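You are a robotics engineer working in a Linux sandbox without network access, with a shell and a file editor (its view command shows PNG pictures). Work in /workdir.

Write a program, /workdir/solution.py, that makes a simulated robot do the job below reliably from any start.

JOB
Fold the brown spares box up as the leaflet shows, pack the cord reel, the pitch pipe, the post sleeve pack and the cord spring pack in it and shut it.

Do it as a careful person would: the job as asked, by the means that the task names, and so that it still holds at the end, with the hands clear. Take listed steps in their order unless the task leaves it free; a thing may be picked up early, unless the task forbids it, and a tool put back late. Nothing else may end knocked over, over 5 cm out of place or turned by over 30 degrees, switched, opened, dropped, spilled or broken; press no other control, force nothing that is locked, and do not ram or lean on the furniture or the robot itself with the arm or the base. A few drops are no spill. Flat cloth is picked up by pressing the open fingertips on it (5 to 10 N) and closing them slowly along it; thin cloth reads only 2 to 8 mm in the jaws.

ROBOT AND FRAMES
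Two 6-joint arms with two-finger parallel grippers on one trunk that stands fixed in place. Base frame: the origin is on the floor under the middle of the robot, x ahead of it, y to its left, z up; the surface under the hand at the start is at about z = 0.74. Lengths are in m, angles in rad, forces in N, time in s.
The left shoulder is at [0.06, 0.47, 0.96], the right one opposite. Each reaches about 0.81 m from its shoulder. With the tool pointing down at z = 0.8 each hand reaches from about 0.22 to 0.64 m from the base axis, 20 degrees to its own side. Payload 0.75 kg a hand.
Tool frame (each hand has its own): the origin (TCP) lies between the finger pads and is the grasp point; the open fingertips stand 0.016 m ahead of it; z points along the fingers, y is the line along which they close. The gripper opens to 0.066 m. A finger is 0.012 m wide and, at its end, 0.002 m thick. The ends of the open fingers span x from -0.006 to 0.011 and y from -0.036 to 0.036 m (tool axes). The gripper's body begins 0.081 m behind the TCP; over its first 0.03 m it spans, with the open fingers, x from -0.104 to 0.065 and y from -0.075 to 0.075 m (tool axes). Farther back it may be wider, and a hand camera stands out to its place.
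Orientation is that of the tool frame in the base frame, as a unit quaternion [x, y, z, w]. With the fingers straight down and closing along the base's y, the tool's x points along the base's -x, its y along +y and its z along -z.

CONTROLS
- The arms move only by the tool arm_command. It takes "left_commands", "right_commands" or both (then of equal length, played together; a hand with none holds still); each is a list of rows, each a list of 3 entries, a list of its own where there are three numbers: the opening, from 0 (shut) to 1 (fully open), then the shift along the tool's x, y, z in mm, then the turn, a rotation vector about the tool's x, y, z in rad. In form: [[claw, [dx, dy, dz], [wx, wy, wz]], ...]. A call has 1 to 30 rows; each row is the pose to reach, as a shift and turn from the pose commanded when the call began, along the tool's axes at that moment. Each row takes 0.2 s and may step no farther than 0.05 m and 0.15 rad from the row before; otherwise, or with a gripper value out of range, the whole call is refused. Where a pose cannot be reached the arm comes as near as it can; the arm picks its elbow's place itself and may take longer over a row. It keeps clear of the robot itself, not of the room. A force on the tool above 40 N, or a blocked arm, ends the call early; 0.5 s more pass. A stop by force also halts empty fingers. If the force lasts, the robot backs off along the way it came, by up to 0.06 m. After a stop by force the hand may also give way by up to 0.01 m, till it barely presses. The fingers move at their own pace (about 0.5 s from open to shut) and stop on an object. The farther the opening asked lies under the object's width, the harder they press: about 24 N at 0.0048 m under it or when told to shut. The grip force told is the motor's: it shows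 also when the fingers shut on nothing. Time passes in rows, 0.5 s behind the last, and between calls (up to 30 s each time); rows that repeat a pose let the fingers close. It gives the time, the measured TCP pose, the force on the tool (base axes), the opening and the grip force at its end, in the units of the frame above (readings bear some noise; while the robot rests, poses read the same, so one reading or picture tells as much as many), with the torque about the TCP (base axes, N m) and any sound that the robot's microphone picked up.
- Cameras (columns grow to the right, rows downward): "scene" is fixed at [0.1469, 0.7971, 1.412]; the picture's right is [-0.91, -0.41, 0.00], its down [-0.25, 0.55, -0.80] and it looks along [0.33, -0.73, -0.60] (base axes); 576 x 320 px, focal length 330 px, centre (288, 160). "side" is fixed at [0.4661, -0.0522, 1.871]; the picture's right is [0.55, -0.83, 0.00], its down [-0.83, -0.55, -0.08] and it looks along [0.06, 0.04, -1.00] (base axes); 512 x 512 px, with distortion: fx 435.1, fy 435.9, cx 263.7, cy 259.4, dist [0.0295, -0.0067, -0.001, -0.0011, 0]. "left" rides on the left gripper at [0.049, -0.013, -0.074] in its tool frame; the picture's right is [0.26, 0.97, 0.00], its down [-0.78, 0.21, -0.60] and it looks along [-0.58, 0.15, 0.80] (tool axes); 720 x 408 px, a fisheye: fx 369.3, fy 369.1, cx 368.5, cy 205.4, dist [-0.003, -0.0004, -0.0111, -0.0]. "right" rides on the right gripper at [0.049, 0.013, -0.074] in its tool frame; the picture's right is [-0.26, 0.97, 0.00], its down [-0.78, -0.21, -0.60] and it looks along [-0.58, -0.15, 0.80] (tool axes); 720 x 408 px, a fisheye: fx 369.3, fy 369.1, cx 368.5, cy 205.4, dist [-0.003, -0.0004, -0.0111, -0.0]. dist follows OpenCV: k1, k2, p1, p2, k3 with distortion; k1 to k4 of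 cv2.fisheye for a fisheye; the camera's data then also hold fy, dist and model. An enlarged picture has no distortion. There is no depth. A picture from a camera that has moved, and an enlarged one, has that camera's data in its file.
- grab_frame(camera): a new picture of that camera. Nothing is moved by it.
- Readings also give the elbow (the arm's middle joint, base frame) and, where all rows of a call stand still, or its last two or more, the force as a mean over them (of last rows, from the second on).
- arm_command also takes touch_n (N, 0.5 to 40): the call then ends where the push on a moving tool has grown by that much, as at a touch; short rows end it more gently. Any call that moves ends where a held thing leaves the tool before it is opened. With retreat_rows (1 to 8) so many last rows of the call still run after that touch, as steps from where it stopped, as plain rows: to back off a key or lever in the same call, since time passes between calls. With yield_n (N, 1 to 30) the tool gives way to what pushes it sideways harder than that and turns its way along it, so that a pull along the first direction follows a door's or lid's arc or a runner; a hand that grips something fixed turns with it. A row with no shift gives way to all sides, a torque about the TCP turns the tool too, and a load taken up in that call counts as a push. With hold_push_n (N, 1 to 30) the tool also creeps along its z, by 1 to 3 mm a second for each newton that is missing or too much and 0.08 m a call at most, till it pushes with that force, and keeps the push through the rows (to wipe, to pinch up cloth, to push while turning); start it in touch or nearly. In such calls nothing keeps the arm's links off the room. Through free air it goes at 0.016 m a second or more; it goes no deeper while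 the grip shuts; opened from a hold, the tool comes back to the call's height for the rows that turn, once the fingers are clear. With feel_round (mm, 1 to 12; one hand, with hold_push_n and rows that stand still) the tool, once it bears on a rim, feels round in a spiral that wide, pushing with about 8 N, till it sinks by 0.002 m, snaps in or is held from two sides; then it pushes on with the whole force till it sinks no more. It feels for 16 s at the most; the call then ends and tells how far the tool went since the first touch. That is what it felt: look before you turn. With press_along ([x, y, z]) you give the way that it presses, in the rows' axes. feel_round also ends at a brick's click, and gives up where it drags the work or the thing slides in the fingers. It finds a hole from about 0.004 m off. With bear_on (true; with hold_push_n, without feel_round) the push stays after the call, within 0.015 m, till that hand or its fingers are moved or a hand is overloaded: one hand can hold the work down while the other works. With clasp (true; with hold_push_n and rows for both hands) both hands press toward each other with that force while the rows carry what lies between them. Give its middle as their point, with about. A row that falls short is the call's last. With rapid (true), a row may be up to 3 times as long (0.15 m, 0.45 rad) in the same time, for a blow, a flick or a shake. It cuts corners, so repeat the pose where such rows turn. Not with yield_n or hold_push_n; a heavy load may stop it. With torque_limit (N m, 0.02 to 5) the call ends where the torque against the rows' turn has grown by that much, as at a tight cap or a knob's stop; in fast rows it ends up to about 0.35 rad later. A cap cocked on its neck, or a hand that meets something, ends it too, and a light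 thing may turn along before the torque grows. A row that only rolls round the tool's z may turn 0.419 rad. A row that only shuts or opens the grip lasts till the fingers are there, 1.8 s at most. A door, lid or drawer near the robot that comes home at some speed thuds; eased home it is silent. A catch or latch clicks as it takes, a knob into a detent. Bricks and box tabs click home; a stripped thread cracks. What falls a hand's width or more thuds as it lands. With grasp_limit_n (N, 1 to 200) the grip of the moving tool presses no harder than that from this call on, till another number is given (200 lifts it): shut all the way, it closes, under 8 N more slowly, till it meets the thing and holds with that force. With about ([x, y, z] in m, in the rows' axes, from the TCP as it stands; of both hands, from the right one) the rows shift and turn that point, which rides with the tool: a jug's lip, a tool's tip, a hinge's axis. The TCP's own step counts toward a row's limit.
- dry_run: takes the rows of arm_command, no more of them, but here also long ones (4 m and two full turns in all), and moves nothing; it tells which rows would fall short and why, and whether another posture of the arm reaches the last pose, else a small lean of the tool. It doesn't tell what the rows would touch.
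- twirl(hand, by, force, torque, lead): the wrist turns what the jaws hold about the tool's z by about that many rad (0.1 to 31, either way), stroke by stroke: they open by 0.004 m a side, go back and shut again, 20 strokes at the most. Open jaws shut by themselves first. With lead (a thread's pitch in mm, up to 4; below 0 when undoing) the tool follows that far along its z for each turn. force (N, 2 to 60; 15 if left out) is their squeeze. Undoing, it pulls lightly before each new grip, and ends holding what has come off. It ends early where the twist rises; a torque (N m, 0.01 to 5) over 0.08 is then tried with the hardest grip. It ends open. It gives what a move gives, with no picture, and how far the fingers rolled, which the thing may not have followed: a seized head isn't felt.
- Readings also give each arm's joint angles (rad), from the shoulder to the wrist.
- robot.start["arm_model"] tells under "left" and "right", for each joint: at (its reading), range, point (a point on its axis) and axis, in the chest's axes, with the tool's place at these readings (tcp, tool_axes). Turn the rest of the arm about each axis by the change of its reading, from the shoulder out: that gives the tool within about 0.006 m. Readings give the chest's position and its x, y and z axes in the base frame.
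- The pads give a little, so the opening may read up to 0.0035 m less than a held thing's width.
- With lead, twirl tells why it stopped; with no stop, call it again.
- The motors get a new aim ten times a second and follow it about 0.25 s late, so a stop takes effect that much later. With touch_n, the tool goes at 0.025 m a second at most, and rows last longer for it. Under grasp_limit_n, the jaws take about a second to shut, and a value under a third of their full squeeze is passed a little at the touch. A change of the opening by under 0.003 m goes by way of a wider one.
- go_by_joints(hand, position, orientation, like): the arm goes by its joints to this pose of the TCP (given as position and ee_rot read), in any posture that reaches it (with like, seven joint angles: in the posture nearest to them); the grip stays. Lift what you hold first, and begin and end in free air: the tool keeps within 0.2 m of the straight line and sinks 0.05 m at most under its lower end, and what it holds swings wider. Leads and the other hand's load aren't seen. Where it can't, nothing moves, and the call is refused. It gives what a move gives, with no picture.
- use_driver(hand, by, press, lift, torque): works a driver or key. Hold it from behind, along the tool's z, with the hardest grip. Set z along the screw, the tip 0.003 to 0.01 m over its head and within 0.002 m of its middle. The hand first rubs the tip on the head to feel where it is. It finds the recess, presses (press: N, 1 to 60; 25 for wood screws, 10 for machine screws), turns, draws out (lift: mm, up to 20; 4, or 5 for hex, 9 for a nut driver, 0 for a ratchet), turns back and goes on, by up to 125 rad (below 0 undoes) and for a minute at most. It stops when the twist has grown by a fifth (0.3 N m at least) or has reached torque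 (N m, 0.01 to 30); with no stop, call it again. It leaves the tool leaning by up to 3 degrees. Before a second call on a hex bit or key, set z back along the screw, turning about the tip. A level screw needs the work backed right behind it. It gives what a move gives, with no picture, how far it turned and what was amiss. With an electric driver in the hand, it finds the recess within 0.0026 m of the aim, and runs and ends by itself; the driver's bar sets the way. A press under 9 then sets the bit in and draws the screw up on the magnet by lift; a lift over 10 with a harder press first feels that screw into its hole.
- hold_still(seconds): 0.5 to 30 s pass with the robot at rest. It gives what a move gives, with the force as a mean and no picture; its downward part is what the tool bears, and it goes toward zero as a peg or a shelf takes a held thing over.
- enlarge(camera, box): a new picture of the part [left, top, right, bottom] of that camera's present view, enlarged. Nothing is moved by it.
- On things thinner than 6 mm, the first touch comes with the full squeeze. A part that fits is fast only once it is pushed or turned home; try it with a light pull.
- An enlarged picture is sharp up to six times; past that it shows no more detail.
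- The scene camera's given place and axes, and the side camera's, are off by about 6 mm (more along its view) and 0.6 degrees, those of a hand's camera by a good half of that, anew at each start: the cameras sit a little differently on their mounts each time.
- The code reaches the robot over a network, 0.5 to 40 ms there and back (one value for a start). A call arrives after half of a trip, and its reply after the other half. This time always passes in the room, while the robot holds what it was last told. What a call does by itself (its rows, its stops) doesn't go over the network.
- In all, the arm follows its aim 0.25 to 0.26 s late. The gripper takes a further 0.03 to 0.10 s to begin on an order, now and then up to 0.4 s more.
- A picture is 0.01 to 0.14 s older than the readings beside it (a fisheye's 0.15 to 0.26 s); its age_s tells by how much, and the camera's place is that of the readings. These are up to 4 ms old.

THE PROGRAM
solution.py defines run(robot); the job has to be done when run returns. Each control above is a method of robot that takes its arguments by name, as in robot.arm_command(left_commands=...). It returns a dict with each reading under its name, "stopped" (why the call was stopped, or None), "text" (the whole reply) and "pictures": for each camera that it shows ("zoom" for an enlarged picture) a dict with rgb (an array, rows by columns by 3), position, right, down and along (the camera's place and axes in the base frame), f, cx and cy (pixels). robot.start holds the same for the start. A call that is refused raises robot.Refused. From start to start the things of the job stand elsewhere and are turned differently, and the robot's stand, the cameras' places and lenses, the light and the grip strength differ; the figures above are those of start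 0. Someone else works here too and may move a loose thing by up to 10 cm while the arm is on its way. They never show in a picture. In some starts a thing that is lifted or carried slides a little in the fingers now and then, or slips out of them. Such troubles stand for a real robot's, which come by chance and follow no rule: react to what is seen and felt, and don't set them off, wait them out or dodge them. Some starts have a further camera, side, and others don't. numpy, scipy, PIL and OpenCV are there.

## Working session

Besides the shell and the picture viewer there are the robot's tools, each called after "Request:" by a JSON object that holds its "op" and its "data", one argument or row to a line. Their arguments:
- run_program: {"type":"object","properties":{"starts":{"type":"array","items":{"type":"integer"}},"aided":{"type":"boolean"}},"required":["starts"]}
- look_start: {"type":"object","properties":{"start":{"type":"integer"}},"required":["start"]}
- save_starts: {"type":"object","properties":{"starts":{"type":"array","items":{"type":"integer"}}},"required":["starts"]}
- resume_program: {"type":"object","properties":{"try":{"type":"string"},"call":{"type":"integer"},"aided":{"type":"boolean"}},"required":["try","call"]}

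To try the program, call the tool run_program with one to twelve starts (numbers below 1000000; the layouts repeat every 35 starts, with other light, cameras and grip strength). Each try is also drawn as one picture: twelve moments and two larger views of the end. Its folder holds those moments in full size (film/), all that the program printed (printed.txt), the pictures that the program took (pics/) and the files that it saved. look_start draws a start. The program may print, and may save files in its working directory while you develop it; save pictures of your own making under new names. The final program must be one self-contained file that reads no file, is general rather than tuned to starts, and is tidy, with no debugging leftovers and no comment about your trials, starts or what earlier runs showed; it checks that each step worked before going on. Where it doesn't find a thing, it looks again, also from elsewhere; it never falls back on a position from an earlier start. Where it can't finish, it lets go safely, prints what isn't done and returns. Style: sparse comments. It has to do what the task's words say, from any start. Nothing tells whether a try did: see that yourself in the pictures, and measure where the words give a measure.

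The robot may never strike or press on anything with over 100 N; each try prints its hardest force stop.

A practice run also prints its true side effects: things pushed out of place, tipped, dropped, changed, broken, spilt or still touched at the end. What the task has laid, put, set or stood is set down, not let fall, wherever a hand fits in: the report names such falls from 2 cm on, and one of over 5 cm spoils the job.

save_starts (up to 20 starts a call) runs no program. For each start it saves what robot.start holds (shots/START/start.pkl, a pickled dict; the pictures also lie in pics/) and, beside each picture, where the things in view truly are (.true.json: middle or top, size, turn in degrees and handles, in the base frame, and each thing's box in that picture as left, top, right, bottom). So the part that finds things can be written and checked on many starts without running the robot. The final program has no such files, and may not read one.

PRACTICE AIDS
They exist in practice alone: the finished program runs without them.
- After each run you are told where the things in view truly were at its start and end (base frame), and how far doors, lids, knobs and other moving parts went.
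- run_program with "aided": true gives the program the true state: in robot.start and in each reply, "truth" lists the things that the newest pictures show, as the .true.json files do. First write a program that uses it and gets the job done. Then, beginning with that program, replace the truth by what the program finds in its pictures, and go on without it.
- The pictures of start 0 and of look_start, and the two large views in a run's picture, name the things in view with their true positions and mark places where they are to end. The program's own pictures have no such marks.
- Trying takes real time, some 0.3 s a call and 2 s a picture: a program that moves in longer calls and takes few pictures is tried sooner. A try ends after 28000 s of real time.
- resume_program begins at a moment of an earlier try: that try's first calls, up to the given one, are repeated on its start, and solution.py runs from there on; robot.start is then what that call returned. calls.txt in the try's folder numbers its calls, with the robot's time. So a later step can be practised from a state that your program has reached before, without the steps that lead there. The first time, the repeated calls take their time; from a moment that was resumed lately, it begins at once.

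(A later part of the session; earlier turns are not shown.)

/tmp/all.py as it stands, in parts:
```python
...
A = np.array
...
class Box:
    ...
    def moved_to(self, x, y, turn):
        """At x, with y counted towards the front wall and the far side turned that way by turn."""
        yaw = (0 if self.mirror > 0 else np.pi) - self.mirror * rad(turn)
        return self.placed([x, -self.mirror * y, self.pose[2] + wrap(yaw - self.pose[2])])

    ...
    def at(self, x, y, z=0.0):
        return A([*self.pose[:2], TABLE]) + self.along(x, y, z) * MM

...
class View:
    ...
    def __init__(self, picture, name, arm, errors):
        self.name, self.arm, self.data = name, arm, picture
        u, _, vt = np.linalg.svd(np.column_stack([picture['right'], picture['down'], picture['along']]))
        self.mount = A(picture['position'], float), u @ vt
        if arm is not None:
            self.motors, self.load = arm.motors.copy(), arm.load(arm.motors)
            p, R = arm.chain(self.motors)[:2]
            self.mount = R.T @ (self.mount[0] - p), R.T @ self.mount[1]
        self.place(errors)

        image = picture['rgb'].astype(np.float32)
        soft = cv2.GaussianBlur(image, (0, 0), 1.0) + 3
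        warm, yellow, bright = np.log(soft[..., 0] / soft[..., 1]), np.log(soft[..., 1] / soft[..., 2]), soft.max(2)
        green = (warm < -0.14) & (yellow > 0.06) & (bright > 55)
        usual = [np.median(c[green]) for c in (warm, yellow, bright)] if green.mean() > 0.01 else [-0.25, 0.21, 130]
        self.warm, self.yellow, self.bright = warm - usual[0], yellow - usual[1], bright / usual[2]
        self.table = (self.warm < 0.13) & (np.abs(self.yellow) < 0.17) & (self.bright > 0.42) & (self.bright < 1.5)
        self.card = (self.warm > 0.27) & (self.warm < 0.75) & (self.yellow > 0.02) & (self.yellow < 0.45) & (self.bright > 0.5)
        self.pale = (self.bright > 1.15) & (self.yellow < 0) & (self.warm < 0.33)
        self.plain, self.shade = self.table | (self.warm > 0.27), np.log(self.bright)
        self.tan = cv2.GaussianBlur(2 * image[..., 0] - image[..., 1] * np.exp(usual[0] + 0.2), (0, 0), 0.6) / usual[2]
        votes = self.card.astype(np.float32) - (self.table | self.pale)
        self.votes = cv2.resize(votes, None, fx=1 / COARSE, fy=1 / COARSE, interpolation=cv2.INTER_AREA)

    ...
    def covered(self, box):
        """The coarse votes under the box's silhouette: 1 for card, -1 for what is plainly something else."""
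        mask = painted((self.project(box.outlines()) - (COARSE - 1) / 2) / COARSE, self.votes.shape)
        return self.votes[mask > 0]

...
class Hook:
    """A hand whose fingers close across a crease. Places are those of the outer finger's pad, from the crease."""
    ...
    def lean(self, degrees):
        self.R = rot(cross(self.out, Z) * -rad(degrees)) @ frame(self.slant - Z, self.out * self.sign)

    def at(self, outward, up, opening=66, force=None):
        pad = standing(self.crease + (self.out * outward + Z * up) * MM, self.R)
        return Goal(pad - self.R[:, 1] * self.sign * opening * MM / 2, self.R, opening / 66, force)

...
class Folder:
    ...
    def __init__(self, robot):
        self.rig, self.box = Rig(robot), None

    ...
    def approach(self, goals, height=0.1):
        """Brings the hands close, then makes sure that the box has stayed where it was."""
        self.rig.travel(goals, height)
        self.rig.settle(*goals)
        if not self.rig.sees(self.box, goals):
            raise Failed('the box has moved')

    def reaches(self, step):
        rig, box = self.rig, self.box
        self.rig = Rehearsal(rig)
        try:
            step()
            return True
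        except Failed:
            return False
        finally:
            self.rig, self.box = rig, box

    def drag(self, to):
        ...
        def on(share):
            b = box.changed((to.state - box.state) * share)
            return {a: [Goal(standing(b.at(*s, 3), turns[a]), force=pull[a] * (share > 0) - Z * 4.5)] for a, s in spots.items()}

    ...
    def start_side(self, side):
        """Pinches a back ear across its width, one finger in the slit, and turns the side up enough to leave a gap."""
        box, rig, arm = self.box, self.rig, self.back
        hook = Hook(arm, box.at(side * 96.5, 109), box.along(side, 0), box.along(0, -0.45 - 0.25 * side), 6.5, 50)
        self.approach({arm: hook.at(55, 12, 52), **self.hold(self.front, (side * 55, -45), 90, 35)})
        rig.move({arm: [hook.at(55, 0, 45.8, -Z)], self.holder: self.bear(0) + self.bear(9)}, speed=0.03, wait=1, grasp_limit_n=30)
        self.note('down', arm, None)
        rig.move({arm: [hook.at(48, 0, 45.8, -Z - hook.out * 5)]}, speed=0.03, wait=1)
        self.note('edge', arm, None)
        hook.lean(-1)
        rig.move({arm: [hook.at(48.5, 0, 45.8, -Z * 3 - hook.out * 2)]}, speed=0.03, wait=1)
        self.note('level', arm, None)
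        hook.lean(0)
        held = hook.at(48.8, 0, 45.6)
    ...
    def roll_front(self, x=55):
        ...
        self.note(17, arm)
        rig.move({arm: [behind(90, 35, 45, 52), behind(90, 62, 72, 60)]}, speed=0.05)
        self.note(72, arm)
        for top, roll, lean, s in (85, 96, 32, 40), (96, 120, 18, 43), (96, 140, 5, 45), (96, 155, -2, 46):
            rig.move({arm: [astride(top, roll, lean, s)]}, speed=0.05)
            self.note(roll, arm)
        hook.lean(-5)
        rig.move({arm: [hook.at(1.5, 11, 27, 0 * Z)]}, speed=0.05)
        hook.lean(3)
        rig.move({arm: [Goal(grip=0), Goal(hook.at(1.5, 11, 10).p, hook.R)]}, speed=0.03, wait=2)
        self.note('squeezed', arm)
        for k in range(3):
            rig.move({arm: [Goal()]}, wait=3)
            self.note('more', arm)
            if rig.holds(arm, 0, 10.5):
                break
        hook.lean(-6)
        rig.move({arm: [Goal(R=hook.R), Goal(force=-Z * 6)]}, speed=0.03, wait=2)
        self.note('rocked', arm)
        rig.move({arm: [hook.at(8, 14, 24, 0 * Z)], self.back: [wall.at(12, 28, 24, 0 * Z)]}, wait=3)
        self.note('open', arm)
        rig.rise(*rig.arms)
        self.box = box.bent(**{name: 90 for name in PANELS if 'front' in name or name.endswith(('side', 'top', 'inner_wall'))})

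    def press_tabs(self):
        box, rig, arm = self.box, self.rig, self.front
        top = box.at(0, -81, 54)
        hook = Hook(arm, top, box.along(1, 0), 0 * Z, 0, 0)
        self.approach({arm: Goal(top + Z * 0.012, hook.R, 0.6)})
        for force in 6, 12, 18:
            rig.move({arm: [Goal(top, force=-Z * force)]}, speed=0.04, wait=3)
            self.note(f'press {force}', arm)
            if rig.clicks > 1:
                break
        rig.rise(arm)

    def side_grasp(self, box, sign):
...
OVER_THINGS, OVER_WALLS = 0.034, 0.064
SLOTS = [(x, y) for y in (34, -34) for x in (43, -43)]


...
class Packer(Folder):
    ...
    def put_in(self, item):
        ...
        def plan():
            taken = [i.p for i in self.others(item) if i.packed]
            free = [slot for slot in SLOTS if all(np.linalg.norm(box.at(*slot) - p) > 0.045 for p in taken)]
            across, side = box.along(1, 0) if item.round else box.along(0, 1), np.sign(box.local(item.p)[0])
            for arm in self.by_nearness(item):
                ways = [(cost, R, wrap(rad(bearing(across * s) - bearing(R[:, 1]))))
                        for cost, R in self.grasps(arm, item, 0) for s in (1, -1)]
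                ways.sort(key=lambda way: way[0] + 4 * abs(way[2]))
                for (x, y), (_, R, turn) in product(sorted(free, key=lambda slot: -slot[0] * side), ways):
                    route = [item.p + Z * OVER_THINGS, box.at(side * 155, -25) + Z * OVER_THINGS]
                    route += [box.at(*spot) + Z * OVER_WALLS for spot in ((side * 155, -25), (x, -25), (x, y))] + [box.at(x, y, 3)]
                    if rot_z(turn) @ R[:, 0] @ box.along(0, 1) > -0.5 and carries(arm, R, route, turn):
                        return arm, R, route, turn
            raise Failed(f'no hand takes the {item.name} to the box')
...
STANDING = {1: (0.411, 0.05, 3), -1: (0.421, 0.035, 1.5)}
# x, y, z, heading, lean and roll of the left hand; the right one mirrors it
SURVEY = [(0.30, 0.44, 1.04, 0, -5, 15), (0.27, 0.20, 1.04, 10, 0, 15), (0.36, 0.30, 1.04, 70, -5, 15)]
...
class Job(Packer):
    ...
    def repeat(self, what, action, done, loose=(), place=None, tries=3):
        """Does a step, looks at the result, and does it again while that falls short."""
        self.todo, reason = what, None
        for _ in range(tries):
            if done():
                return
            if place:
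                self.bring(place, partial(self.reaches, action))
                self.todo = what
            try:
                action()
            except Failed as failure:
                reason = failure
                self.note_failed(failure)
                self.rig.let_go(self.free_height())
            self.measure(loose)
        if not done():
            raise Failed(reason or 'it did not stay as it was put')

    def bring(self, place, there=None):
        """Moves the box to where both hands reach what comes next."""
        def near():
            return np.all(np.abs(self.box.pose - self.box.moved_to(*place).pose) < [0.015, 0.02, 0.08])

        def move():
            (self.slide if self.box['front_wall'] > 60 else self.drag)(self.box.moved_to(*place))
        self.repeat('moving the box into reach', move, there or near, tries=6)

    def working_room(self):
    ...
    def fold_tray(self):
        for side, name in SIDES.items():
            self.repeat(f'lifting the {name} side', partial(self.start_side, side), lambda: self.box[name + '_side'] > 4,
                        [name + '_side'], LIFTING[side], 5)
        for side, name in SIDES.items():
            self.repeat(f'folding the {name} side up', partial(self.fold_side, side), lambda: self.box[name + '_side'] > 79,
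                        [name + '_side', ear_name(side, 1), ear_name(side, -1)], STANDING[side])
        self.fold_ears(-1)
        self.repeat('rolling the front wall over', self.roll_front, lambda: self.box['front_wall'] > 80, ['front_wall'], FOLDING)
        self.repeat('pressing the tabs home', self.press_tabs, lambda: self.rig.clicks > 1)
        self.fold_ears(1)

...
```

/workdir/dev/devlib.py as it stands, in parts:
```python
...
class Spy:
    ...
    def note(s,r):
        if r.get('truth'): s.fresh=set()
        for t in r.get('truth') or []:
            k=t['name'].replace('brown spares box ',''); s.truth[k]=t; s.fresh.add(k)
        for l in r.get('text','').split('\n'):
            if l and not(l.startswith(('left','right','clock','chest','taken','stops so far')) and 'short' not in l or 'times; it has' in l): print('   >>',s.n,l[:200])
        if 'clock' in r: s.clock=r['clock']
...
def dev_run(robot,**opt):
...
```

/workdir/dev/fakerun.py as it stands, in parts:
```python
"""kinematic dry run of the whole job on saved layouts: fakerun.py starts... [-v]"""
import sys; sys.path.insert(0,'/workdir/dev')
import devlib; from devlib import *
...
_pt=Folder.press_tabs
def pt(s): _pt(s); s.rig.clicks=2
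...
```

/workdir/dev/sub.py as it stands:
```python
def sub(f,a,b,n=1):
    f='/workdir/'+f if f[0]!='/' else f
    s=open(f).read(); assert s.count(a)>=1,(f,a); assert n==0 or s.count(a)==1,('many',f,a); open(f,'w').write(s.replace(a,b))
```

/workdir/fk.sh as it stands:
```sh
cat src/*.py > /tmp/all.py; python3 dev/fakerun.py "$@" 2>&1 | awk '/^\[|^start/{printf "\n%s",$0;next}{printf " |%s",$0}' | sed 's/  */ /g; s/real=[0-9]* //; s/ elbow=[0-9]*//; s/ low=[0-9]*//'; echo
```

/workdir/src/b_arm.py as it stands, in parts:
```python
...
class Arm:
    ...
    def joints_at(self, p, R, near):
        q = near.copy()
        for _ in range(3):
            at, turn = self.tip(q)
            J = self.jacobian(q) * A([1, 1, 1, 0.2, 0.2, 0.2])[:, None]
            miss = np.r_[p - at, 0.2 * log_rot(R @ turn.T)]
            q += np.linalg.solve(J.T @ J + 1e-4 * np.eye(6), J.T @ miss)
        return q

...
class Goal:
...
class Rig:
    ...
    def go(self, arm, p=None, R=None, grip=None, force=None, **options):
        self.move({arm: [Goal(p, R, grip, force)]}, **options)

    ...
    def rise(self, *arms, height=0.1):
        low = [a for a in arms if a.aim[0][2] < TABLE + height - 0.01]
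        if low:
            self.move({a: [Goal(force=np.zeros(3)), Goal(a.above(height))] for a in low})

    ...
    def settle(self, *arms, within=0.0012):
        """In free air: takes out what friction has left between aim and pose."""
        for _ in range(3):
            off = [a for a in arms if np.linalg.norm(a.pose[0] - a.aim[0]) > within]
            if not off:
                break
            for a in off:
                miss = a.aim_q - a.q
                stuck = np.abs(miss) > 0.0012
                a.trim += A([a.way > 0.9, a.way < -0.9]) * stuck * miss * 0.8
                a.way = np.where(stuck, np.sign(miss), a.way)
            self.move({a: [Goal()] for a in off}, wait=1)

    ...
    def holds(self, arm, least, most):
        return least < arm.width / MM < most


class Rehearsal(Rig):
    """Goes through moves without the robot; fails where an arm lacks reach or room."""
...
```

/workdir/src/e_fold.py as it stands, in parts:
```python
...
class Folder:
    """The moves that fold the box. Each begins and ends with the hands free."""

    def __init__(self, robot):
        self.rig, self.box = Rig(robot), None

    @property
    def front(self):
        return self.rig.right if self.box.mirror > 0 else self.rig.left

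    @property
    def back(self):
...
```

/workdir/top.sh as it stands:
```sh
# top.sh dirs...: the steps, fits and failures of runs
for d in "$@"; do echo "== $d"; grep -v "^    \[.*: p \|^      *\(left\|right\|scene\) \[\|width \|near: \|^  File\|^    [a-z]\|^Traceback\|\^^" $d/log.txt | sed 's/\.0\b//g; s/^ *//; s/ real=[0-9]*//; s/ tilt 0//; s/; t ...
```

```bash
cd /workdir; for s in 0 18 19; do echo == $s; sed -n '/rolling/,/back ear/p' runs/074_start$s/log.txt | cut -c1-150; done; for r in 069 070; do echo == $r; sed -n '/rolling/,/back ear/p' runs/${r}_start5/log.txt | cut -c1-150; done
```

```text
== 0
[291] t=426 real=586 rolling the front wall over
    [296] near: misfit 0.002 shift [1.1 0.2 -0.1] 50
    [299] under: p [55.0 -188.0 8.0] err [-0.4 -1.8 -0.0] F [-5.0 -4.0 4.0] w 0.0 N 19 
    [301] 17: p [56.0 -91.0 83.0] err [1.2 -0.9 1.1] F [-6.0 -5.0 5.0] w 39.6 N 0 
    [302] 72: p [58.0 -66.0 55.0] err [2.6 1.4 6.8] F [-8.0 -8.0 10.0] w 60.5 N 2 
    [303] 96: p [57.0 -65.0 35.0] err [2.1 -1.1 -1.2] F [-3.0 -5.0 5.0] w 56.9 N 1 
    [304] 120: p [57.0 -64.0 25.0] err [1.9 0.9 0.7] F [-6.0 -4.0 6.0] w 49.3 N 0 
    [305] 140: p [55.0 -68.0 15.0] err [-0.1 1.3 -1.2] F [-6.0 -5.0 5.0] w 37.8 N 3 
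   >> 306 stopped in row 2 (right hand): the held thing left the tool; the commanded pose is now the measured one
    [307] 155: p [53.0 -76.0 10.0] err [-2.3 -2.4 -1.7] F [-8.0 -7.0 3.0] w 29.2 N 4 
   >> 308 stopped in row 1 (right hand): the held thing left the tool; the commanded pose is now the measured one
    [310] squeezed: p [53.0 -85.0 9.0] err [-2.4 -2.0 -1.9] F [7.0 7.0 -5.0] w 8.6 N 21 
    [311] more: p [52.0 -85.0 10.0] err [-3.0 -2.2 -1.6] F [1.0 3.0 -8.0] w 8.6 N 22 
   >> 312 heard: click, click
    [312] rocked: p [54.0 -86.0 9.0] err [-0.7 -3.2 -2.6] F [-6.0 -9.0 9.0] w 9.0 N 22 
    [313] open: p [54.0 -84.0 9.0] err [-0.6 -1.8 -3.8] F [-5.0 -4.0 -1.0] w 24.1 N 0 
  [319] t=470 fit [419.2 -40.8 358.2] err [-1.8 9.2 0.7] FRONT=88(90) WT=90(80) IW=90(100) n=701/819 mis=0.002
[319] t=470 real=645 folding the far back ear in
== 18
[247] t=378 real=528 rolling the front wall over
    [254] near: misfit 0.029 shift [2.7 1.9 0.5] 37
    [257] under: p [56.0 -187.0 9.0] err [0.6 -0.4 0.2] F [-6.0 -4.0 4.0] w 0.0 N 24 
    [259] 17: p [57.0 -91.0 84.0] err [1.8 -0.5 1.8] F [-7.0 -5.0 3.0] w 39.8 N 0 
    [260] 72: p [58.0 -63.0 57.0] err [2.6 4.2 7.9] F [-6.0 -5.0 8.0] w 60.5 N 2 
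    [261] 96: p [57.0 -64.0 37.0] err [2.0 -0.4 0.6] F [-5.0 -4.0 5.0] w 56.8 N 1 
    [262] 120: p [56.0 -64.0 27.0] err [1.3 0.5 2.1] F [-7.0 -6.0 6.0] w 48.3 N 1 
    [263] 140: p [54.0 -66.0 18.0] err [-1.0 3.0 1.6] F [-7.0 -5.0 4.0] w 38.7 N 2 
    [264] 155: p [54.0 -70.0 13.0] err [-1.0 3.4 1.5] F [-8.0 -7.0 5.0] w 29.0 N 1 
    [266] squeezed: p [55.0 -80.0 14.0] err [-0.3 3.4 2.2] F [11.0 11.0 -3.0] w 8.3 N 33 
    [267] more: p [55.0 -80.0 14.0] err [-0.4 3.1 2.3] F [9.0 10.0 -3.0] w 8.3 N 33 
    [268] rocked: p [55.0 -82.0 12.0] err [-0.5 0.8 1.1] F [-9.0 -8.0 9.0] w 9.0 N 33 
    [269] open: p [54.0 -83.0 10.0] err [-0.8 -0.8 -3.0] F [-3.0 -2.0 -1.0] w 23.8 N 0 
  [275] t=421 fit [426.6 40.5 180.4] err [-2.4 5.5 0.9] FRONT=90(90) WT=90(79) IW=90(100) n=667/758 mis=0.001
[275] t=421 real=580 pressing the tabs home
    [279] near: misfit 0.002 shift [0.6 0.8 -0.1] 111
   >> 280 heard: click, click
    [280] press 6: p [-1.0 -81.0 53.0] err [-1.0 0.1 -0.8] F [3.0 2.0 17.0] w 39.7 N 0 
  [285] t=432 fit [426.9 40.8 180.5] err [-2.1 4.8 0.9]  n=665/741 mis=0.002
[285] t=432 real=594 folding the far back ear in
== 19
[208] t=340 real=469 rolling the front wall over
    [215] near: misfit 0.003 shift [1.7 1.2 0.1] 40
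    [218] under: p [56.0 -188.0 9.0] err [0.7 -1.2 0.9] F [-6.0 -3.0 4.0] w 0.0 N 24 
    [220] 17: p [57.0 -92.0 84.0] err [1.6 -2.1 1.9] F [-6.0 -5.0 3.0] w 39.8 N 0 
    [221] 72: p [58.0 -65.0 56.0] err [3.0 2.3 7.6] F [-5.0 -4.0 6.0] w 60.3 N 2 
    [222] 96: p [57.0 -65.0 38.0] err [1.8 -0.9 1.9] F [-4.0 -3.0 5.0] w 57.7 N 2 
    [223] 120: p [57.0 -65.0 27.0] err [1.8 -0.2 2.1] F [-6.0 -5.0 6.0] w 48.9 N 1 
   >> 224 stopped in row 3 (left hand): the held thing left the tool; the commanded pose is now the measured one
    [225] 140: p [54.0 -67.0 20.0] err [-1.1 2.3 3.6] F [-6.0 -4.0 4.0] w 38.9 N 2 
    [226] 155: p [55.0 -71.0 15.0] err [-0.2 2.4 4.3] F [-7.0 -5.0 5.0] w 29.3 N 1 
    [228] squeezed: p [55.0 -81.0 16.0] err [-0.3 2.1 4.7] F [9.0 10.0 -2.0] w 8.6 N 31 
    [229] more: p [55.0 -81.0 16.0] err [-0.4 2.0 4.7] F [10.0 8.0 -4.0] w 8.6 N 32 
   >> 230 heard: click, click
    [230] rocked: p [56.0 -83.0 16.0] err [0.8 0.3 4.3] F [-7.0 -8.0 10.0] w 8.7 N 31 
    [231] open: p [54.0 -84.0 11.0] err [-0.7 -1.4 -2.2] F [-4.0 -4.0 -2.0] w 23.7 N 0 
  [237] t=383 fit [427.8 48.4 180.6] err [3.8 -4.6 -0.2] FRONT=89(90) WT=90(80) IW=90(100) n=619/731 mis=0.001
[237] t=383 real=524 folding the far back ear in
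== 069
[242] t=351 real=500 rolling the front wall over
    [249] near: misfit 0.024 shift [-0.6 -0.2 0.1] 52
    [252] under: p [55.0 -187.0 5.0] err [0.1 -0.8 -3.4] F [-6.0 -4.0 4.0] w 0.0 N 16 
    [254] 17: p [57.0 -92.0 82.0] err [2.5 -1.6 -0.5] F [-6.0 -6.0 4.0] w 39.8 N 0 
    [255] 72: p [58.0 -66.0 53.0] err [3.2 1.0 4.8] F [-5.0 -5.0 8.0] w 60.8 N 2 
    [256] 96: p [57.0 -67.0 33.0] err [1.7 -2.7 -3.0] F [-4.0 -4.0 6.0] w 57.1 N 1 
    [257] 120: p [53.0 -65.0 22.0] err [-1.6 0.5 -2.2] F [-6.0 -5.0 6.0] w 48.9 N 2 
   >> 258 stopped in row 3 (left hand): the held thing left the tool; the commanded pose is now the measured one
    [259] 140: p [54.0 -70.0 18.0] err [-1.2 -0.7 1.7] F [-4.0 -3.0 4.0] w 39.3 N 2 
   >> 260 stopped in row 2 (left hand): the held thing left the tool; the commanded pose is now the measured one
    [261] 155: p [54.0 -75.0 13.0] err [-0.5 -1.1 1.7] F [-6.0 -7.0 5.0] w 28.6 N 1 
    [263] squeezed: p [54.0 -82.0 13.0] err [-1.0 0.9 1.6] F [4.0 5.0 -5.0] w 12.0 N 19 
    [264] more: p [54.0 -82.0 13.0] err [-0.8 0.6 1.6] F [3.0 4.0 -3.0] w 11.8 N 18 
    [265] more: p [54.0 -83.0 13.0] err [-0.7 0.3 1.9] F [2.0 4.0 -6.0] w 11.3 N 18 
    [266] more: p [54.0 -84.0 13.0] err [-0.5 -0.4 1.6] F [3.0 2.0 -5.0] w 9.9 N 14 
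    [267] rocked: p [55.0 -85.0 12.0] err [0.1 -1.6 1.1] F [-7.0 -8.0 8.0] w 9.0 N 21 
    [268] open: p [53.0 -86.0 9.0] err [-1.5 -3.1 -4.4] F [1.0 -1.0 -2.0] w 23.9 N 0 
  [274] t=399 fit [428.7 40.5 182.2] err [-1.3 2.5 0.1] FRONT=89(90) WT=93(77) IW=93(102) n=617/710 mis=0.002
     TRUTH used for ['wall_top', 'inner_wall']
[274] t=399 real=558 pressing the tabs home
    [280] near: misfit 0.004 shift [0.1 0.8 -0.0] 110
   >> 281 heard: click, click
    [281] press 6: p [-4.0 -82.0 54.0] err [-4.5 -1.4 0.1] F [-1.0 1.0 18.0] w 39.1 N 0 
  [286] t=412 fit [428.9 40.0 182.1] err [-1.1 3.0 0.0] WT=77(89) IW=102(90) n=597/689 mis=0.003
     TRUTH used for ['wall_top', 'inner_wall']
[286] t=412 real=575 folding the far back ear in
== 070
```

```bash
cd /workdir; for s in 19 0 18 5; do awk '$22>2.5 || $21>6 {print}' runs/074_start$s/settle.txt | sed 's/\.0\b//g'; echo; done; for s in 19 0 18 5; do awk '{n++; a+=$21; b+=$22} END {print n,a/n,b/n}' runs/074_start$s/settle.txt; done
```

```text
391 1 -0.73 1.02 0.89 -0.47 1.03 1.24 1 1 1 -1 -1 1 -4.43 20.74 -32.4 11.78 18.92 -11.98 4.12 12.83
422 1 -0.73 1.03 0.88 -0.46 1.03 1.24 1 1 1 -1 -1 1 -6.87 22.63 -32.54 9.36 17.06 -13.05 5.79 11

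41 1 -0.3 1.07 0.71 -0 1.28 0.05 0.67 1 -1 -0.96 -1 0.64 -0.47 4.1 7.52 1.01 11.11 0.08 7.24 3.82
71 -1 0.84 0.58 1.74 0.01 0.65 -0.02 1 1 1 1 -1 -1 -3.75 1.69 -0.37 1.28 -2.01 -5.73 1.74 4.52
126 -1 0.61 0.77 1.53 0.87 0.62 -1.56 -1 1 -0.52 1 -1 -1 4.39 2.46 -3.69 3.94 -0.77 -1.6 2.78 3.12
151 1 -0.6 0.54 1.83 -0 0.6 0.01 1 1 1 -1 -1 -0.47 0.01 8.64 -7.64 2.83 1.96 6.03 2.39 2.55
326 1 -0.5 0.99 1.12 -0.82 0.87 -1.54 1 1 -1 -1 -1 1 -3.2 2.54 -9.13 -1.35 -0.03 -4.31 3.33 3.25
347 -1 0.76 0.75 1.46 0.42 0.7 -1.08 1 1 1 1 -1 -1 -0.71 4.29 -11.01 -7.58 6.87 3.5 1.96 3.28
433 -1 0.72 1.05 0.84 0.46 1.05 -1.23 -1 1 1 1 -1 -1 4.68 4.43 -24.87 -9.49 6.9 8.27 6.46 0.43
540 -1 0.89 0.99 0.75 -0 1.4 -0.67 -1 1 -1 -1 1 -1 0.6 31.98 -36.41 6.2 9.45 5.69 8.42 1.92

417 1 -0.72 1.02 0.89 -0.47 1.03 1.26 1 1 1 -1 -1 1 -2.21 -2.88 11.41 0.7 -9.12 3.56 2.23 2.66
504 -1 0.88 0.91 0.9 -0 1.33 -0.67 -1 1 -1 -1 1 -1 -3.11 -6.04 -0.01 5.37 -1.4 -4.56 3.66 2.71

41 -1 0.59 0.25 2.28 0 0.62 -1.16 1 1 1 -1 -1 1 -5.64 7.54 -2.95 7.99 -4.45 -12.89 2.15 2.73
186 1 -0.5 1.06 0.84 -0.52 1.19 1.17 1 1 1 -1 -1 1 -2.89 5.42 -15.92 2.98 9.93 -8.46 2.34 5.4

34 2.63118 1.68765
47 2.63298 1.49085
42 1.59857 1.10429
27 2.04815 1.34111
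```

```bash
cd /workdir; cat > /tmp/e1.py <<'EOF'
import sys; sys.path.insert(0,'/workdir/dev')
from sub import sub
# B
sub('src/d_view.py',"votes = self.card.astype(np.float32) - (self.table | self.pale)","votes = self.card - np.maximum(self.table, 0.8 * self.pale).astype(np.float32)")
sub('src/d_view.py','''"""The coarse votes under the box's silhouette: 1 for card, -1 for what is plainly something else."""''','''"""The coarse votes under the box's silhouette, from 1 for card to -1 for table."""''')
# F
sub('src/b_arm.py','''        for _ in range(3):
            off = [a for a in arms''','''        for _ in range(4):
            off = [a for a in arms''')
sub('src/b_arm.py',"miss = a.aim_q - a.q\n","miss = a.aim_q - a.q\n                miss /= max(1, np.abs(miss).max() / 0.014)\n")
# E
sub('src/e_fold.py',"(share > 0) - Z * 4.5)","(share > 0) - Z * 6.5)")
sub('src/e_fold.py',"hook.at(55, 12, 52)","hook.at(56.5, 12, 52)")
sub('src/e_fold.py',"hook.at(55, 0, 45.8, -Z)","hook.at(56.5, 0, 45.8, -Z)")
# A
sub('src/e_fold.py','''        hook.lean(3)
        rig.move({arm: [Goal(grip=0), Goal(hook.at(1.5, 11, 10).p, hook.R)]}, speed=0.03, wait=2)
        self.note('squeezed', arm)
        for k in range(3):
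            rig.move({arm: [Goal()]}, wait=3)
            self.note('more', arm)
            if rig.holds(arm, 0, 10.5):
                break
        hook.lean(-6)
        rig.move({arm: [Goal(R=hook.R), Goal(force=-Z * 6)]}, speed=0.03, wait=2)
        self.note('rocked', arm)
        rig.move({arm: [hook.at(8, 14, 24, 0 * Z)], self.back: [wall.at(12, 28, 24, 0 * Z)]}, wait=3)
''','''        self.squeeze_wall(hook)
        rig.move({arm: [hook.at(8, 14, 24, 0 * Z)], self.back: [wall.at(12, 28, 24, 0 * Z)]}, wait=3)
''')
sub('src/e_fold.py','''    def press_tabs(self):
        box, rig, arm = self.box, self.rig, self.front
        top = box.at(0, -81, 54)
        hook = Hook(arm, top, box.along(1, 0), 0 * Z, 0, 0)
        self.approach({arm: Goal(top + Z * 0.012, hook.R, 0.6)})
        for force in 6, 12, 18:
            rig.move({arm: [Goal(top, force=-Z * force)]}, speed=0.04, wait=3)
            self.note(f'press {force}', arm)
            if rig.clicks > 1:
                break
        rig.rise(arm)
''','''    def squeeze_wall(self, hook):
        """Squeezes the rolled wall and rocks the jaws, which draws the tabs over their slots and down."""
        rig, arm = self.rig, hook.arm
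        hook.lean(5)
        rig.move({arm: [Goal(grip=0), Goal(hook.at(1.5, 11, 10).p, hook.R, force=0 * Z)]}, speed=0.03, wait=2)
        self.note('squeezed', arm)
        for _ in range(5):
            if rig.holds(arm, 0, 9.3):
                break
            rig.go(arm, wait=3)
            self.note('more', arm)
        hook.lean(-7)
        rig.move({arm: [Goal(R=hook.R), Goal(force=-Z * 6)]}, speed=0.03, wait=2)
        self.note('rocked', arm)

    def press_tabs(self):
        box, rig, arm = self.box, self.rig, self.front
        top = box.at(0, -81, 54)
        along = Hook(arm, top, box.along(1, 0), 0 * Z, 0, 0)
        self.approach({arm: Goal(top + Z * 0.012, along.R, 0.6)})
        for force in 7, 14:
            rig.move({arm: [Goal(top, force=-Z * force)]}, speed=0.04, wait=3)
            self.note(f'press {force}', arm)
            if rig.clicks > 1:
                break
        rig.rise(arm)
        self.pressed = rig.clicks > 1
        if not self.pressed:
            across = Hook(arm, box.at(45, -86.6), box.along(0, -1), 0 * Z, 0, 0)
            self.approach({arm: across.at(12, 13, 34)})
            self.squeeze_wall(across)
            rig.move({arm: [across.at(8, 14, 24, 0 * Z)]}, wait=3)
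            rig.rise(arm)
''')
sub('src/e_fold.py',"self.rig, self.box = Rig(robot), None","self.rig, self.box, self.pressed = Rig(robot), None, False")
sub('src/g_job.py',"self.press_tabs, lambda: self.rig.clicks > 1)","self.press_tabs, lambda: self.pressed, tries=4)")
# C
sub('src/e_fold.py','''    def reaches(self, step):
        rig, box = self.rig, self.box
        self.rig = Rehearsal(rig)
''','''    def reaches(self, step, placed):
        rig, box = self.rig, self.box
        self.rig, self.box = Rehearsal(rig), placed
''')
sub('src/g_job.py',"self.bring(place, partial(self.reaches, action))","self.bring(place, action)")
sub('src/g_job.py','''    def bring(self, place, there=None):
        """Moves the box to where both hands reach what comes next."""
        def near():
            return np.all(np.abs(self.box.pose - self.box.moved_to(*place).pose) < [0.015, 0.02, 0.08])

        def move():
            (self.slide if self.box['front_wall'] > 60 else self.drag)(self.box.moved_to(*place))
        self.repeat('moving the box into reach', move, there or near, tries=6)
''','''    def bring(self, place, step=None):
        """Moves the box to the place, unless the step that comes next is in reach already."""
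        shift, spread = (self.slide, [0.012, 0.02, 8]) if self.box['front_wall'] > 60 else (self.drag, [0.004, 0.012, 2])

        def there():
            if step:
                return self.reaches(step, self.box)
            return np.all(np.abs(self.box.pose - self.box.moved_to(*place).pose) < [0.015, 0.02, 0.08])

        def move():
            best, most = self.box.moved_to(*place), 0
            for offset in NEARBY * spread if step else ():
                to, *off = (self.box.moved_to(*(place + offset + error)) for error in PLACING_ERRORS)
                if self.reaches(step, to) and self.reaches(partial(shift, to), self.box):
                    margin = 1 + sum(self.reaches(step, box) for box in off)
                    if margin > most:
                        best, most = to, margin
                    if margin > len(off):
                        break
            shift(best)
        self.repeat('moving the box into reach', move, there, tries=6)
''')
sub('src/g_job.py',"# x, y, z, heading, lean and roll",'''NEARBY = A(sorted(product((0, -1, 1), (0, -1, 1), (0, -1, 1, -2, 2)), key=np.linalg.norm))
PLACING_ERRORS = NEARBY[:7] * [0.005, 0.008, 2]
# x, y, z, heading, lean and roll''')
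# D
sub('src/f_pack.py',"SLOTS = [(x, y) for y in (34, -34) for x in (43, -43)]\n","")
sub('src/f_pack.py',"free = [slot for slot in SLOTS if all(","slots = product((37, -37) if item.round else (46, -46), (31, -28))\n            free = [slot for slot in slots if all(")
EOF
python3 /tmp/e1.py; cat src/*.py > /tmp/all.py; cat dev/fakerun.py | head -60; ls runs/074_start*/state_* | awk -F/ '{printf "%s/%s ",substr($2,5),substr($3,7,4)}'; ./top.sh runs/074_start18 | tail -32
```

```text
"""kinematic dry run of the whole job on saved layouts: fakerun.py starts... [-v]"""
import sys; sys.path.insert(0,'/workdir/dev')
import devlib; from devlib import *
L=pickle.load(open('/workdir/dev/layouts.pkl','rb'))
Rig.play=devlib._watched; Rig.swing=devlib._swung; OPT['notes']=False
Rig.settle=Rig.make_up=lambda *a,**k:None; Rig.look=Rig.overview=lambda *a,**k:None
Folder.approach=lambda s,g,height=0.1:s.rig.travel(g,height)
Packer.check_grip=Packer.note_item=lambda *a,**k:None
devlib.calibrate=lambda views,box,errors,reaches:(box,errors,np.zeros(999)); devlib.roughly=lambda v,b,*a:b; devlib.misfit=lambda *a:0
devlib.exactly=lambda v,b,*a:(b,np.zeros(999)); devlib.plainest=lambda v,b,e,x:b[e]; Job.note_cal=Job.note_fit=lambda *a,**k:None
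devlib.past_fingers=lambda v:True; Rig.look=Rig.overview=lambda s,*a:type('V',(),dict(arm=None))
Item.find=lambda s,v:s.p is not None
_pt=Folder.press_tabs
def pt(s): _pt(s); s.rig.clicks=2
Folder.press_tabs=pt
for s in [int(a) for a in sys.argv[1:] if a[0]!='-']:
    d=pickle.load(open(f'/workdir/shots/{s}/start.pkl','rb')); b=L[s]['brown spares box']
    job=Job(Spy(Fake(d))); job.rig.job=job
    devlib.find_box=lambda v,box:Box([*b['centre'][:2],rad(b['yaw'])])
    V=[View(d['pictures'][c],c,None,np.zeros(6)) for c in('scene','side')]
    def fa(views,shows,h=0):
        m=np.any([sample(shows(v),v.project(GRID+Z*h)) for v in V],0).astype(np.uint8)
        n,lab,st,_=cv2.connectedComponentsWithStats(cv2.morphologyEx(m,cv2.MORPH_OPEN,np.ones((5,5))))
        pts=np.argwhere(np.isin(lab,np.flatnonzero(st[:,4]>400)[1:]))[:,::-1].astype(np.int32); return cv2.fillConvexPoly(m*0,cv2.convexHull(pts),1)>0
    devlib.from_above=fa
    for i in job.items: i.p=A([*L[s][i.name]['centre'][:2],TABLE]); i.yaw=rad(L[s][i.name]['yaw'])
    print('start',s)
    _carry=Packer.__dict__.get('_c',Packer.carry); Packer._c=_carry
    def carry(self,item,plan,*a):
        arm,R,route,turn=plan(); to=route[-1]; print('     ',item.name,r1(item.p[:2],2),'->',r1(to[:2],2),'lean %.0f tilt %.0f turn %.0f'%(np.degrees(np.arccos(-R[2,2])),np.degrees(np.arcsin(R[2,1])),np.degrees(turn))); _carry(self,item,plan,*a)
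    Packer.carry=carry
    _dn=Packer.__dict__.get('_d',Packer.draw_near); Packer._d=_dn
    def dn(self,item):
        p=item.p; print('      DRAW',item.name); _dn(self,item); item.p=A([*self.by_nearness(type('I',(),dict(p=p)))[0].aim[0][:2],TABLE])
    Packer.draw_near=dn
    try:
        if '-p' in sys.argv: job.begin(); job.box=job.box.bent(front_wall=90,wall_top=90,inner_wall=90,far_side=90,near_side=90,back_wall=35,lid=27,flap=60,far_wing=90,near_wing=90).moved_to(*PACKING); job.pack()
        else: job.work()
        checkpoint(job,'END')
    except Failed as f: print('FAILED',job.todo,f); traceback.print_exc(limit=-4)
start0/0033 start0/0051 start0/0066 start0/0085 start0/0121 start0/0146 start0/0163 start0/0184 start0/0201 start0/0219 start0/0236 start0/0253 start0/0271 start0/0291 start0/0319 start0/0340 start0/0361 start0/0389 start0/0405 start0/0429 start0/0454 start0/0475 start0/0491 start0/0510 start0/0529 start0/0548 start0/0598 start18/0033 start18/0050 start18/0065 start18/0085 start18/0120 start18/0141 start18/0155 start18/0175 start18/0192 start18/0209 start18/0227 start18/0247 start18/0275 start18/0285 start18/0306 start18/0327 start18/0353 start18/0366 start18/0389 start18/0412 start18/0436 start18/0452 start18/0472 start18/0492 start18/0512 start18/0555 start19/0033 start19/0050 start19/0083 start19/0104 start19/0124 start19/0141 start19/0155 start19/0171 start19/0189 start19/0208 start19/0237 start19/0255 start19/0276 start19/0304 start19/0319 start19/0344 start19/0370 start19/0386 start19/0402 start19/0417 start19/0433 start19/0449 start5/0033 start5/0050 start5/0066 start5/0105 start5/0123 start5/0144 start5/0161 start5/0181 start5/0198 start5/0215 start5/0233 start5/0253 start5/0278 start5/0291 start5/0305 [389] t=642 fit [369.9 -13.6 168.1] err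 [-2.1 4.4 0.7] BW=42 lid=26(28) flap=4(2) FWG=91(92) n=385/442 mis=0.002
[389] t=642 folding the near wing in
[412] t=688 fit [368.9 -12.5 168.5] err [-2.1 3.5 1.3] BW=38 lid=27(28) flap=1(-0) NW=90(91) n=455/525 mis=0.003
[412] t=688 folding the flap in
[436] t=726 fit [367.6 -15.2 168.6] err [-2.4 1.8 1.2] BW=36 lid=22(24) flap=67(62) n=466/553 mis=0.005
[436] t=726 moving the box into reach
[452] t=750 fit [388.7 -1 269.2] err [-2.3 5 1.2]  n=463/539 mis=0.004
[452] t=750 packing the cord reel
[454] cord reel found (0.93) [0.507 0.476] err [-7.4 3.9 0]
[472] t=781 fit [388.9 3.1 269.3] err [-2.1 5.1 0.3]  n=478/556 mis=0.005
[472] cord reel found (1.86) [0.425 0.046] err [-2.6 6.1 -0]
[472] t=781 packing the pitch pipe
[474] pitch pipe found (0.75) [0.293 0.401] err [-6.2 2.3 0]
[492] t=810 fit [388.2 5.7 268.9] err [-1.8 4.7 0.9]  n=469/552 mis=0.004
[492] pitch pipe found (1.47) [0.355 0.049] err [-3.3 4.3 -0]
[492] t=810 packing the post sleeve pack
[494] post sleeve pack found (0.57) [0.28 -0.357] err [4.7 3.6 1]
[512] t=838 fit [388.1 5.8 269] err [-1.9 4.8 1]  n=459/533 mis=0.023
[512] post sleeve pack found (0.82) [0.421 -0.038] err [-0.7 5.7 0]
[512] t=838 packing the cord spring pack
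[514] cord spring pack found (0.59) [0.396 -0.41] err [5.6 5.6 0]
[529] t=864 fit [387.5 5.2 268.8] err [-1.5 5.2 0.8]  n=476/558 mis=0.068
[540] t=875 fit [387.8 5.3 268.9] err [-1.2 5.3 0.9]  n=1517/1738 mis=0.060
[551] t=891 fit [387.7 5.4 268.9] err [-1.3 5.4 0.9]  n=2491/2830 mis=0.059
[551] FAILED: the box is not seen as it should be
[555] t=906 moving the box into reach
[558] FAILED: the box has moved
[571] t=925 fit [387.3 5.4 268.8] err [-1.7 5.4 0.8]  n=465/547 mis=0.067
[582] t=937 fit [387.7 5.6 268.9] err [-1.3 5.6 0.9]  n=1500/1742 mis=0.060
[593] t=954 fit [387.5 5.6 268.9] err [-1.5 5.6 0.9]  n=2466/2831 mis=0.059
devlib.Failed: the box is not seen as it should be
not done: moving the box into reach (the box is not seen as it should be) t=969
```

```bash
cd /workdir; cat > /tmp/e2.py <<'EOF'
import sys; sys.path.insert(0,'/workdir/dev')
from sub import sub
sub('src/e_fold.py',"self.rig, self.box, self.pressed = Rig(robot), None, False","self.rig, self.box = Rig(robot), None")
sub('src/e_fold.py','''    """The moves that fold the box. Each begins and ends with the hands free."""
''','''    """The moves that fold the box. Each begins and ends with the hands free."""
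    pressed = False
''')
sub('dev/fakerun.py',"def pt(s): _pt(s); s.rig.clicks=2","def pt(s): _pt(s); s.rig.clicks=2; _pt(s)")
EOF
python3 /tmp/e2.py; time ./fk.sh 5 | cut -c1-200 | tail -22
cat > solution.py <<'EOF'
import sys; sys.path.insert(0,'/workdir/dev')
from devlib import *
def run(robot): dev_run(robot, trust=False, pics=True, notes=True)
EOF
```

```text
[66] t=121 lifting the near side | handsS=44 plat=18 -foot=-395 q4=45 box=91 hands=45
[79] t=144 folding the far side up | handsS=44 plat=127 -foot=-584 q4=53 box=43 hands=39
[88] t=167 folding the near side up | handsS=56 plat=19 -foot=-493 q4=63 box=52 hands=45
[97] t=190 folding the far front ear in | handsS=50 plat=158 -foot=-538 q4=59 box=60 hands=49
[107] t=215 folding the near front ear in | handsS=45 plat=55 -foot=-458 q4=38 box=57 hands=76
[119] t=248 rolling the front wall over | handsS=25 plat=216 -foot=-545 q4=70 box=49 hands=29
[138] t=282 pressing the tabs home | handsS=62 plat=164 -foot=-511 q4=99 box=48 hands=96
[154] t=309 folding the far back ear in | handsS=42 plat=154 -foot=-555 q4=64 box=60 hands=41
[167] t=347 folding the near back ear in | handsS=66 plat=64 -foot=-445 q4=45 box=57 hands=41
[180] t=386 raising the back wall | handsS=68 plat=219 -foot=-551 q4=55 box=51 hands=69
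[202] t=440 moving the box into reach | handsS=166 plat=214 -foot=-532 q4=88 box=51 hands=999
[211] t=453 folding the far wing in | handsS=105 plat=148 -foot=-509 q4=80 box=51 hands=47
[229] t=491 folding the near wing in | handsS=110 plat=55 -foot=-508 q4=77 box=51 hands=79
[248] t=532 folding the flap in | handsS=102 plat=52 -foot=-508 q4=77 box=51 hands=94
[265] t=562 moving the box into reach | handsS=94 plat=66 -foot=-508 q4=33 box=51 hands=999
[274] t=579 packing the cord reel | cord reel [0.35 0.38] -> [0.42 0.04] lean 0 tilt 0 turn -20 | handsS=68 plat=62 -foot=-440 q4=50 box=47 hands=86
[286] t=602 packing the pitch pipe | pitch pipe [0.54 0.36] -> [0.36 0.04] lean 0 tilt 0 turn -20 | handsS=72 plat=78 -foot=-566 q4=87 box=89 hands=75
[298] t=625 packing the post sleeve pack | post sleeve pack [0.3 -0.38] -> [0.42 -0.05] lean 0 tilt 0 turn 2 | handsS=61 plat=45 -foot=-449 q4=42 box=54 hands=94
[310] t=645 packing the cord spring pack | cord spring pack [0.4 -0.38] -> [0.36 -0.05] lean 0 tilt 0 turn 29 | handsS=67 plat=108 -foot=-428 q4=60 box=99 hands=79
[322] t=664 moving the box into reach | handsS=92 plat=66 -foot=-508 q4=33 box=51 hands=141
[331] t=682 shutting the lid | handsS=42 plat=57 -foot=-475 q4=52 box=48 hands=85
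[358] t=731 END
real	0m15.256s
user	0m15.256s
sys	0m0.142s
```

Request:
{"op": "resume_program", "data": {
  "try": "074_start18",
  "call": 512,
  "aided": true
}}

```text
start 18: the program ran to its end; ended at 942 s after 92 calls; force stops 0; side effects: none; picture: runs/075_start18/film.png
truly, at the start (base frame, m): brown spares box middle [0.334, 0.105, 0.741], turned 165.0 degrees; cord reel middle [0.514, 0.472, 0.751], turned 110.0 degrees; brown spares box inside top [0.334, 0.103, 0.743], turned 165.0 degrees; pitch pipe middle [0.299, 0.399, 0.749], turned 95.0 degrees; post sleeve pack middle [0.215, -0.332, 0.75], turned -108.0 degrees; cord spring pack middle [0.39, -0.416, 0.749], turned 0.0 degrees; brown spares box back wall middle [0.304, -0.003, 0.741], turned to -0.0 degrees (shut 90.0, open 0.0); brown spares box lid middle [0.276, -0.106, 0.741], turned to 0.0 degrees (shut 90.0, open 0.0); brown spares box right lid wing middle [0.167, -0.08, 0.741], turned to 0.0 degrees (shut 90.0, open 0.0); brown spares box right back ear middle [0.187, 0.03, 0.741], turned to 0.0 degrees (shut 90.0, open 0.0); brown spares box left lid wing middle [0.383, -0.139, 0.741], turned to 0.0 degrees (shut 90.0, open 0.0); brown spares box left back ear middle [0.422, -0.035, 0.741], turned to 0.0 degrees (shut 90.0, open 0.0); brown spares box lid flap middle [0.249, -0.205, 0.741], turned to 0.0 degrees (shut 90.0, open 0.0); brown spares box right side middle [0.216, 0.138, 0.741], turned to 0.0 degrees (shut 90.0, open 0.0); brown spares box left side middle [0.452, 0.073, 0.741], turned to 0.0 degrees (shut 90.0, open 0.0); brown spares box wall top middle [0.371, 0.241, 0.741], turned to -0.0 degrees (shut 90.0, open 0.0)
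truly, at the end (base frame, m): brown spares box middle [0.372, -0.023, 0.741], turned 169.0 degrees; cord reel middle [0.406, -0.066, 0.754], turned -30.0 degrees; pitch pipe middle [0.421, 0.003, 0.752], turned -25.0 degrees; post sleeve pack middle [0.322, -0.047, 0.753], turned 168.0 degrees; cord spring pack middle [0.332, 0.015, 0.752], turned -12.0 degrees; brown spares box wall top middle [0.388, 0.059, 0.793], turned to 88.2 degrees (shut 90.0, open 0.0); brown spares box front wall middle [0.389, 0.063, 0.767], turned to 89.4 degrees (shut 90.0, open 0.0); brown spares box inner wall middle [0.387, 0.055, 0.768], turned to 91.0 degrees (shut 90.0, open 0.0); brown spares box lid flap middle [0.386, 0.051, 0.767], turned to 85.7 degrees (shut 90.0, open 0.0); brown spares box back wall middle [0.354, -0.109, 0.767], turned to 87.6 degrees (shut 90.0, open 0.0); brown spares box right front ear middle [0.322, 0.072, 0.767], turned to 89.6 degrees (shut 90.0, open 0.0); brown spares box left front ear middle [0.454, 0.046, 0.767], turned to 89.6 degrees (shut 90.0, open 0.0); brown spares box lid middle [0.37, -0.03, 0.79], turned to 94.1 degrees (shut 90.0, open 0.0); brown spares box left back ear middle [0.422, -0.118, 0.767], turned to 89.4 degrees (shut 90.0, open 0.0); brown spares box right back ear middle [0.289, -0.091, 0.767], turned to 89.5 degrees (shut 90.0, open 0.0); brown spares box right lid wing middle [0.281, -0.009, 0.77], turned to 90.7 degrees (shut 90.0, open 0.0)
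truly, parts that move: brown spares box back wall turns from 90 (shut) to 0 (open) degrees: -0 at the start, -0.4 to 90.6 on the way, 87.6 at the end; brown spares box lid turns from 90 (shut) to 0 (open) degrees: 0 at the start, -0.2 to 94.1 on the way, 94.1 at the end; brown spares box right lid wing turns from 90 (shut) to 0 (open) degrees: 0 at the start, 0 to 153.7 on the way, 90.7 at the end; brown spares box right back ear turns from 90 (shut) to 0 (open) degrees: 0 at the start, -68.4 to 152.3 on the way, 89.5 at the end; brown spares box left lid wing turns from 90 (shut) to 0 (open) degrees: 0 at the start, 0 to 154.7 on the way, 91.1 at the end; brown spares box left back ear turns from 90 (shut) to 0 (open) degrees: 0 at the start, -66.2 to 153.5 on the way, 89.4 at the end; brown spares box lid flap turns from 90 (shut) to 0 (open) degrees: 0 at the start, -35.2 to 112.2 on the way, 85.7 at the end; brown spares box right side turns from 90 (shut) to 0 (open) degrees: 0 at the start, 0 to 157.9 on the way, 90.6 at the end
done
```

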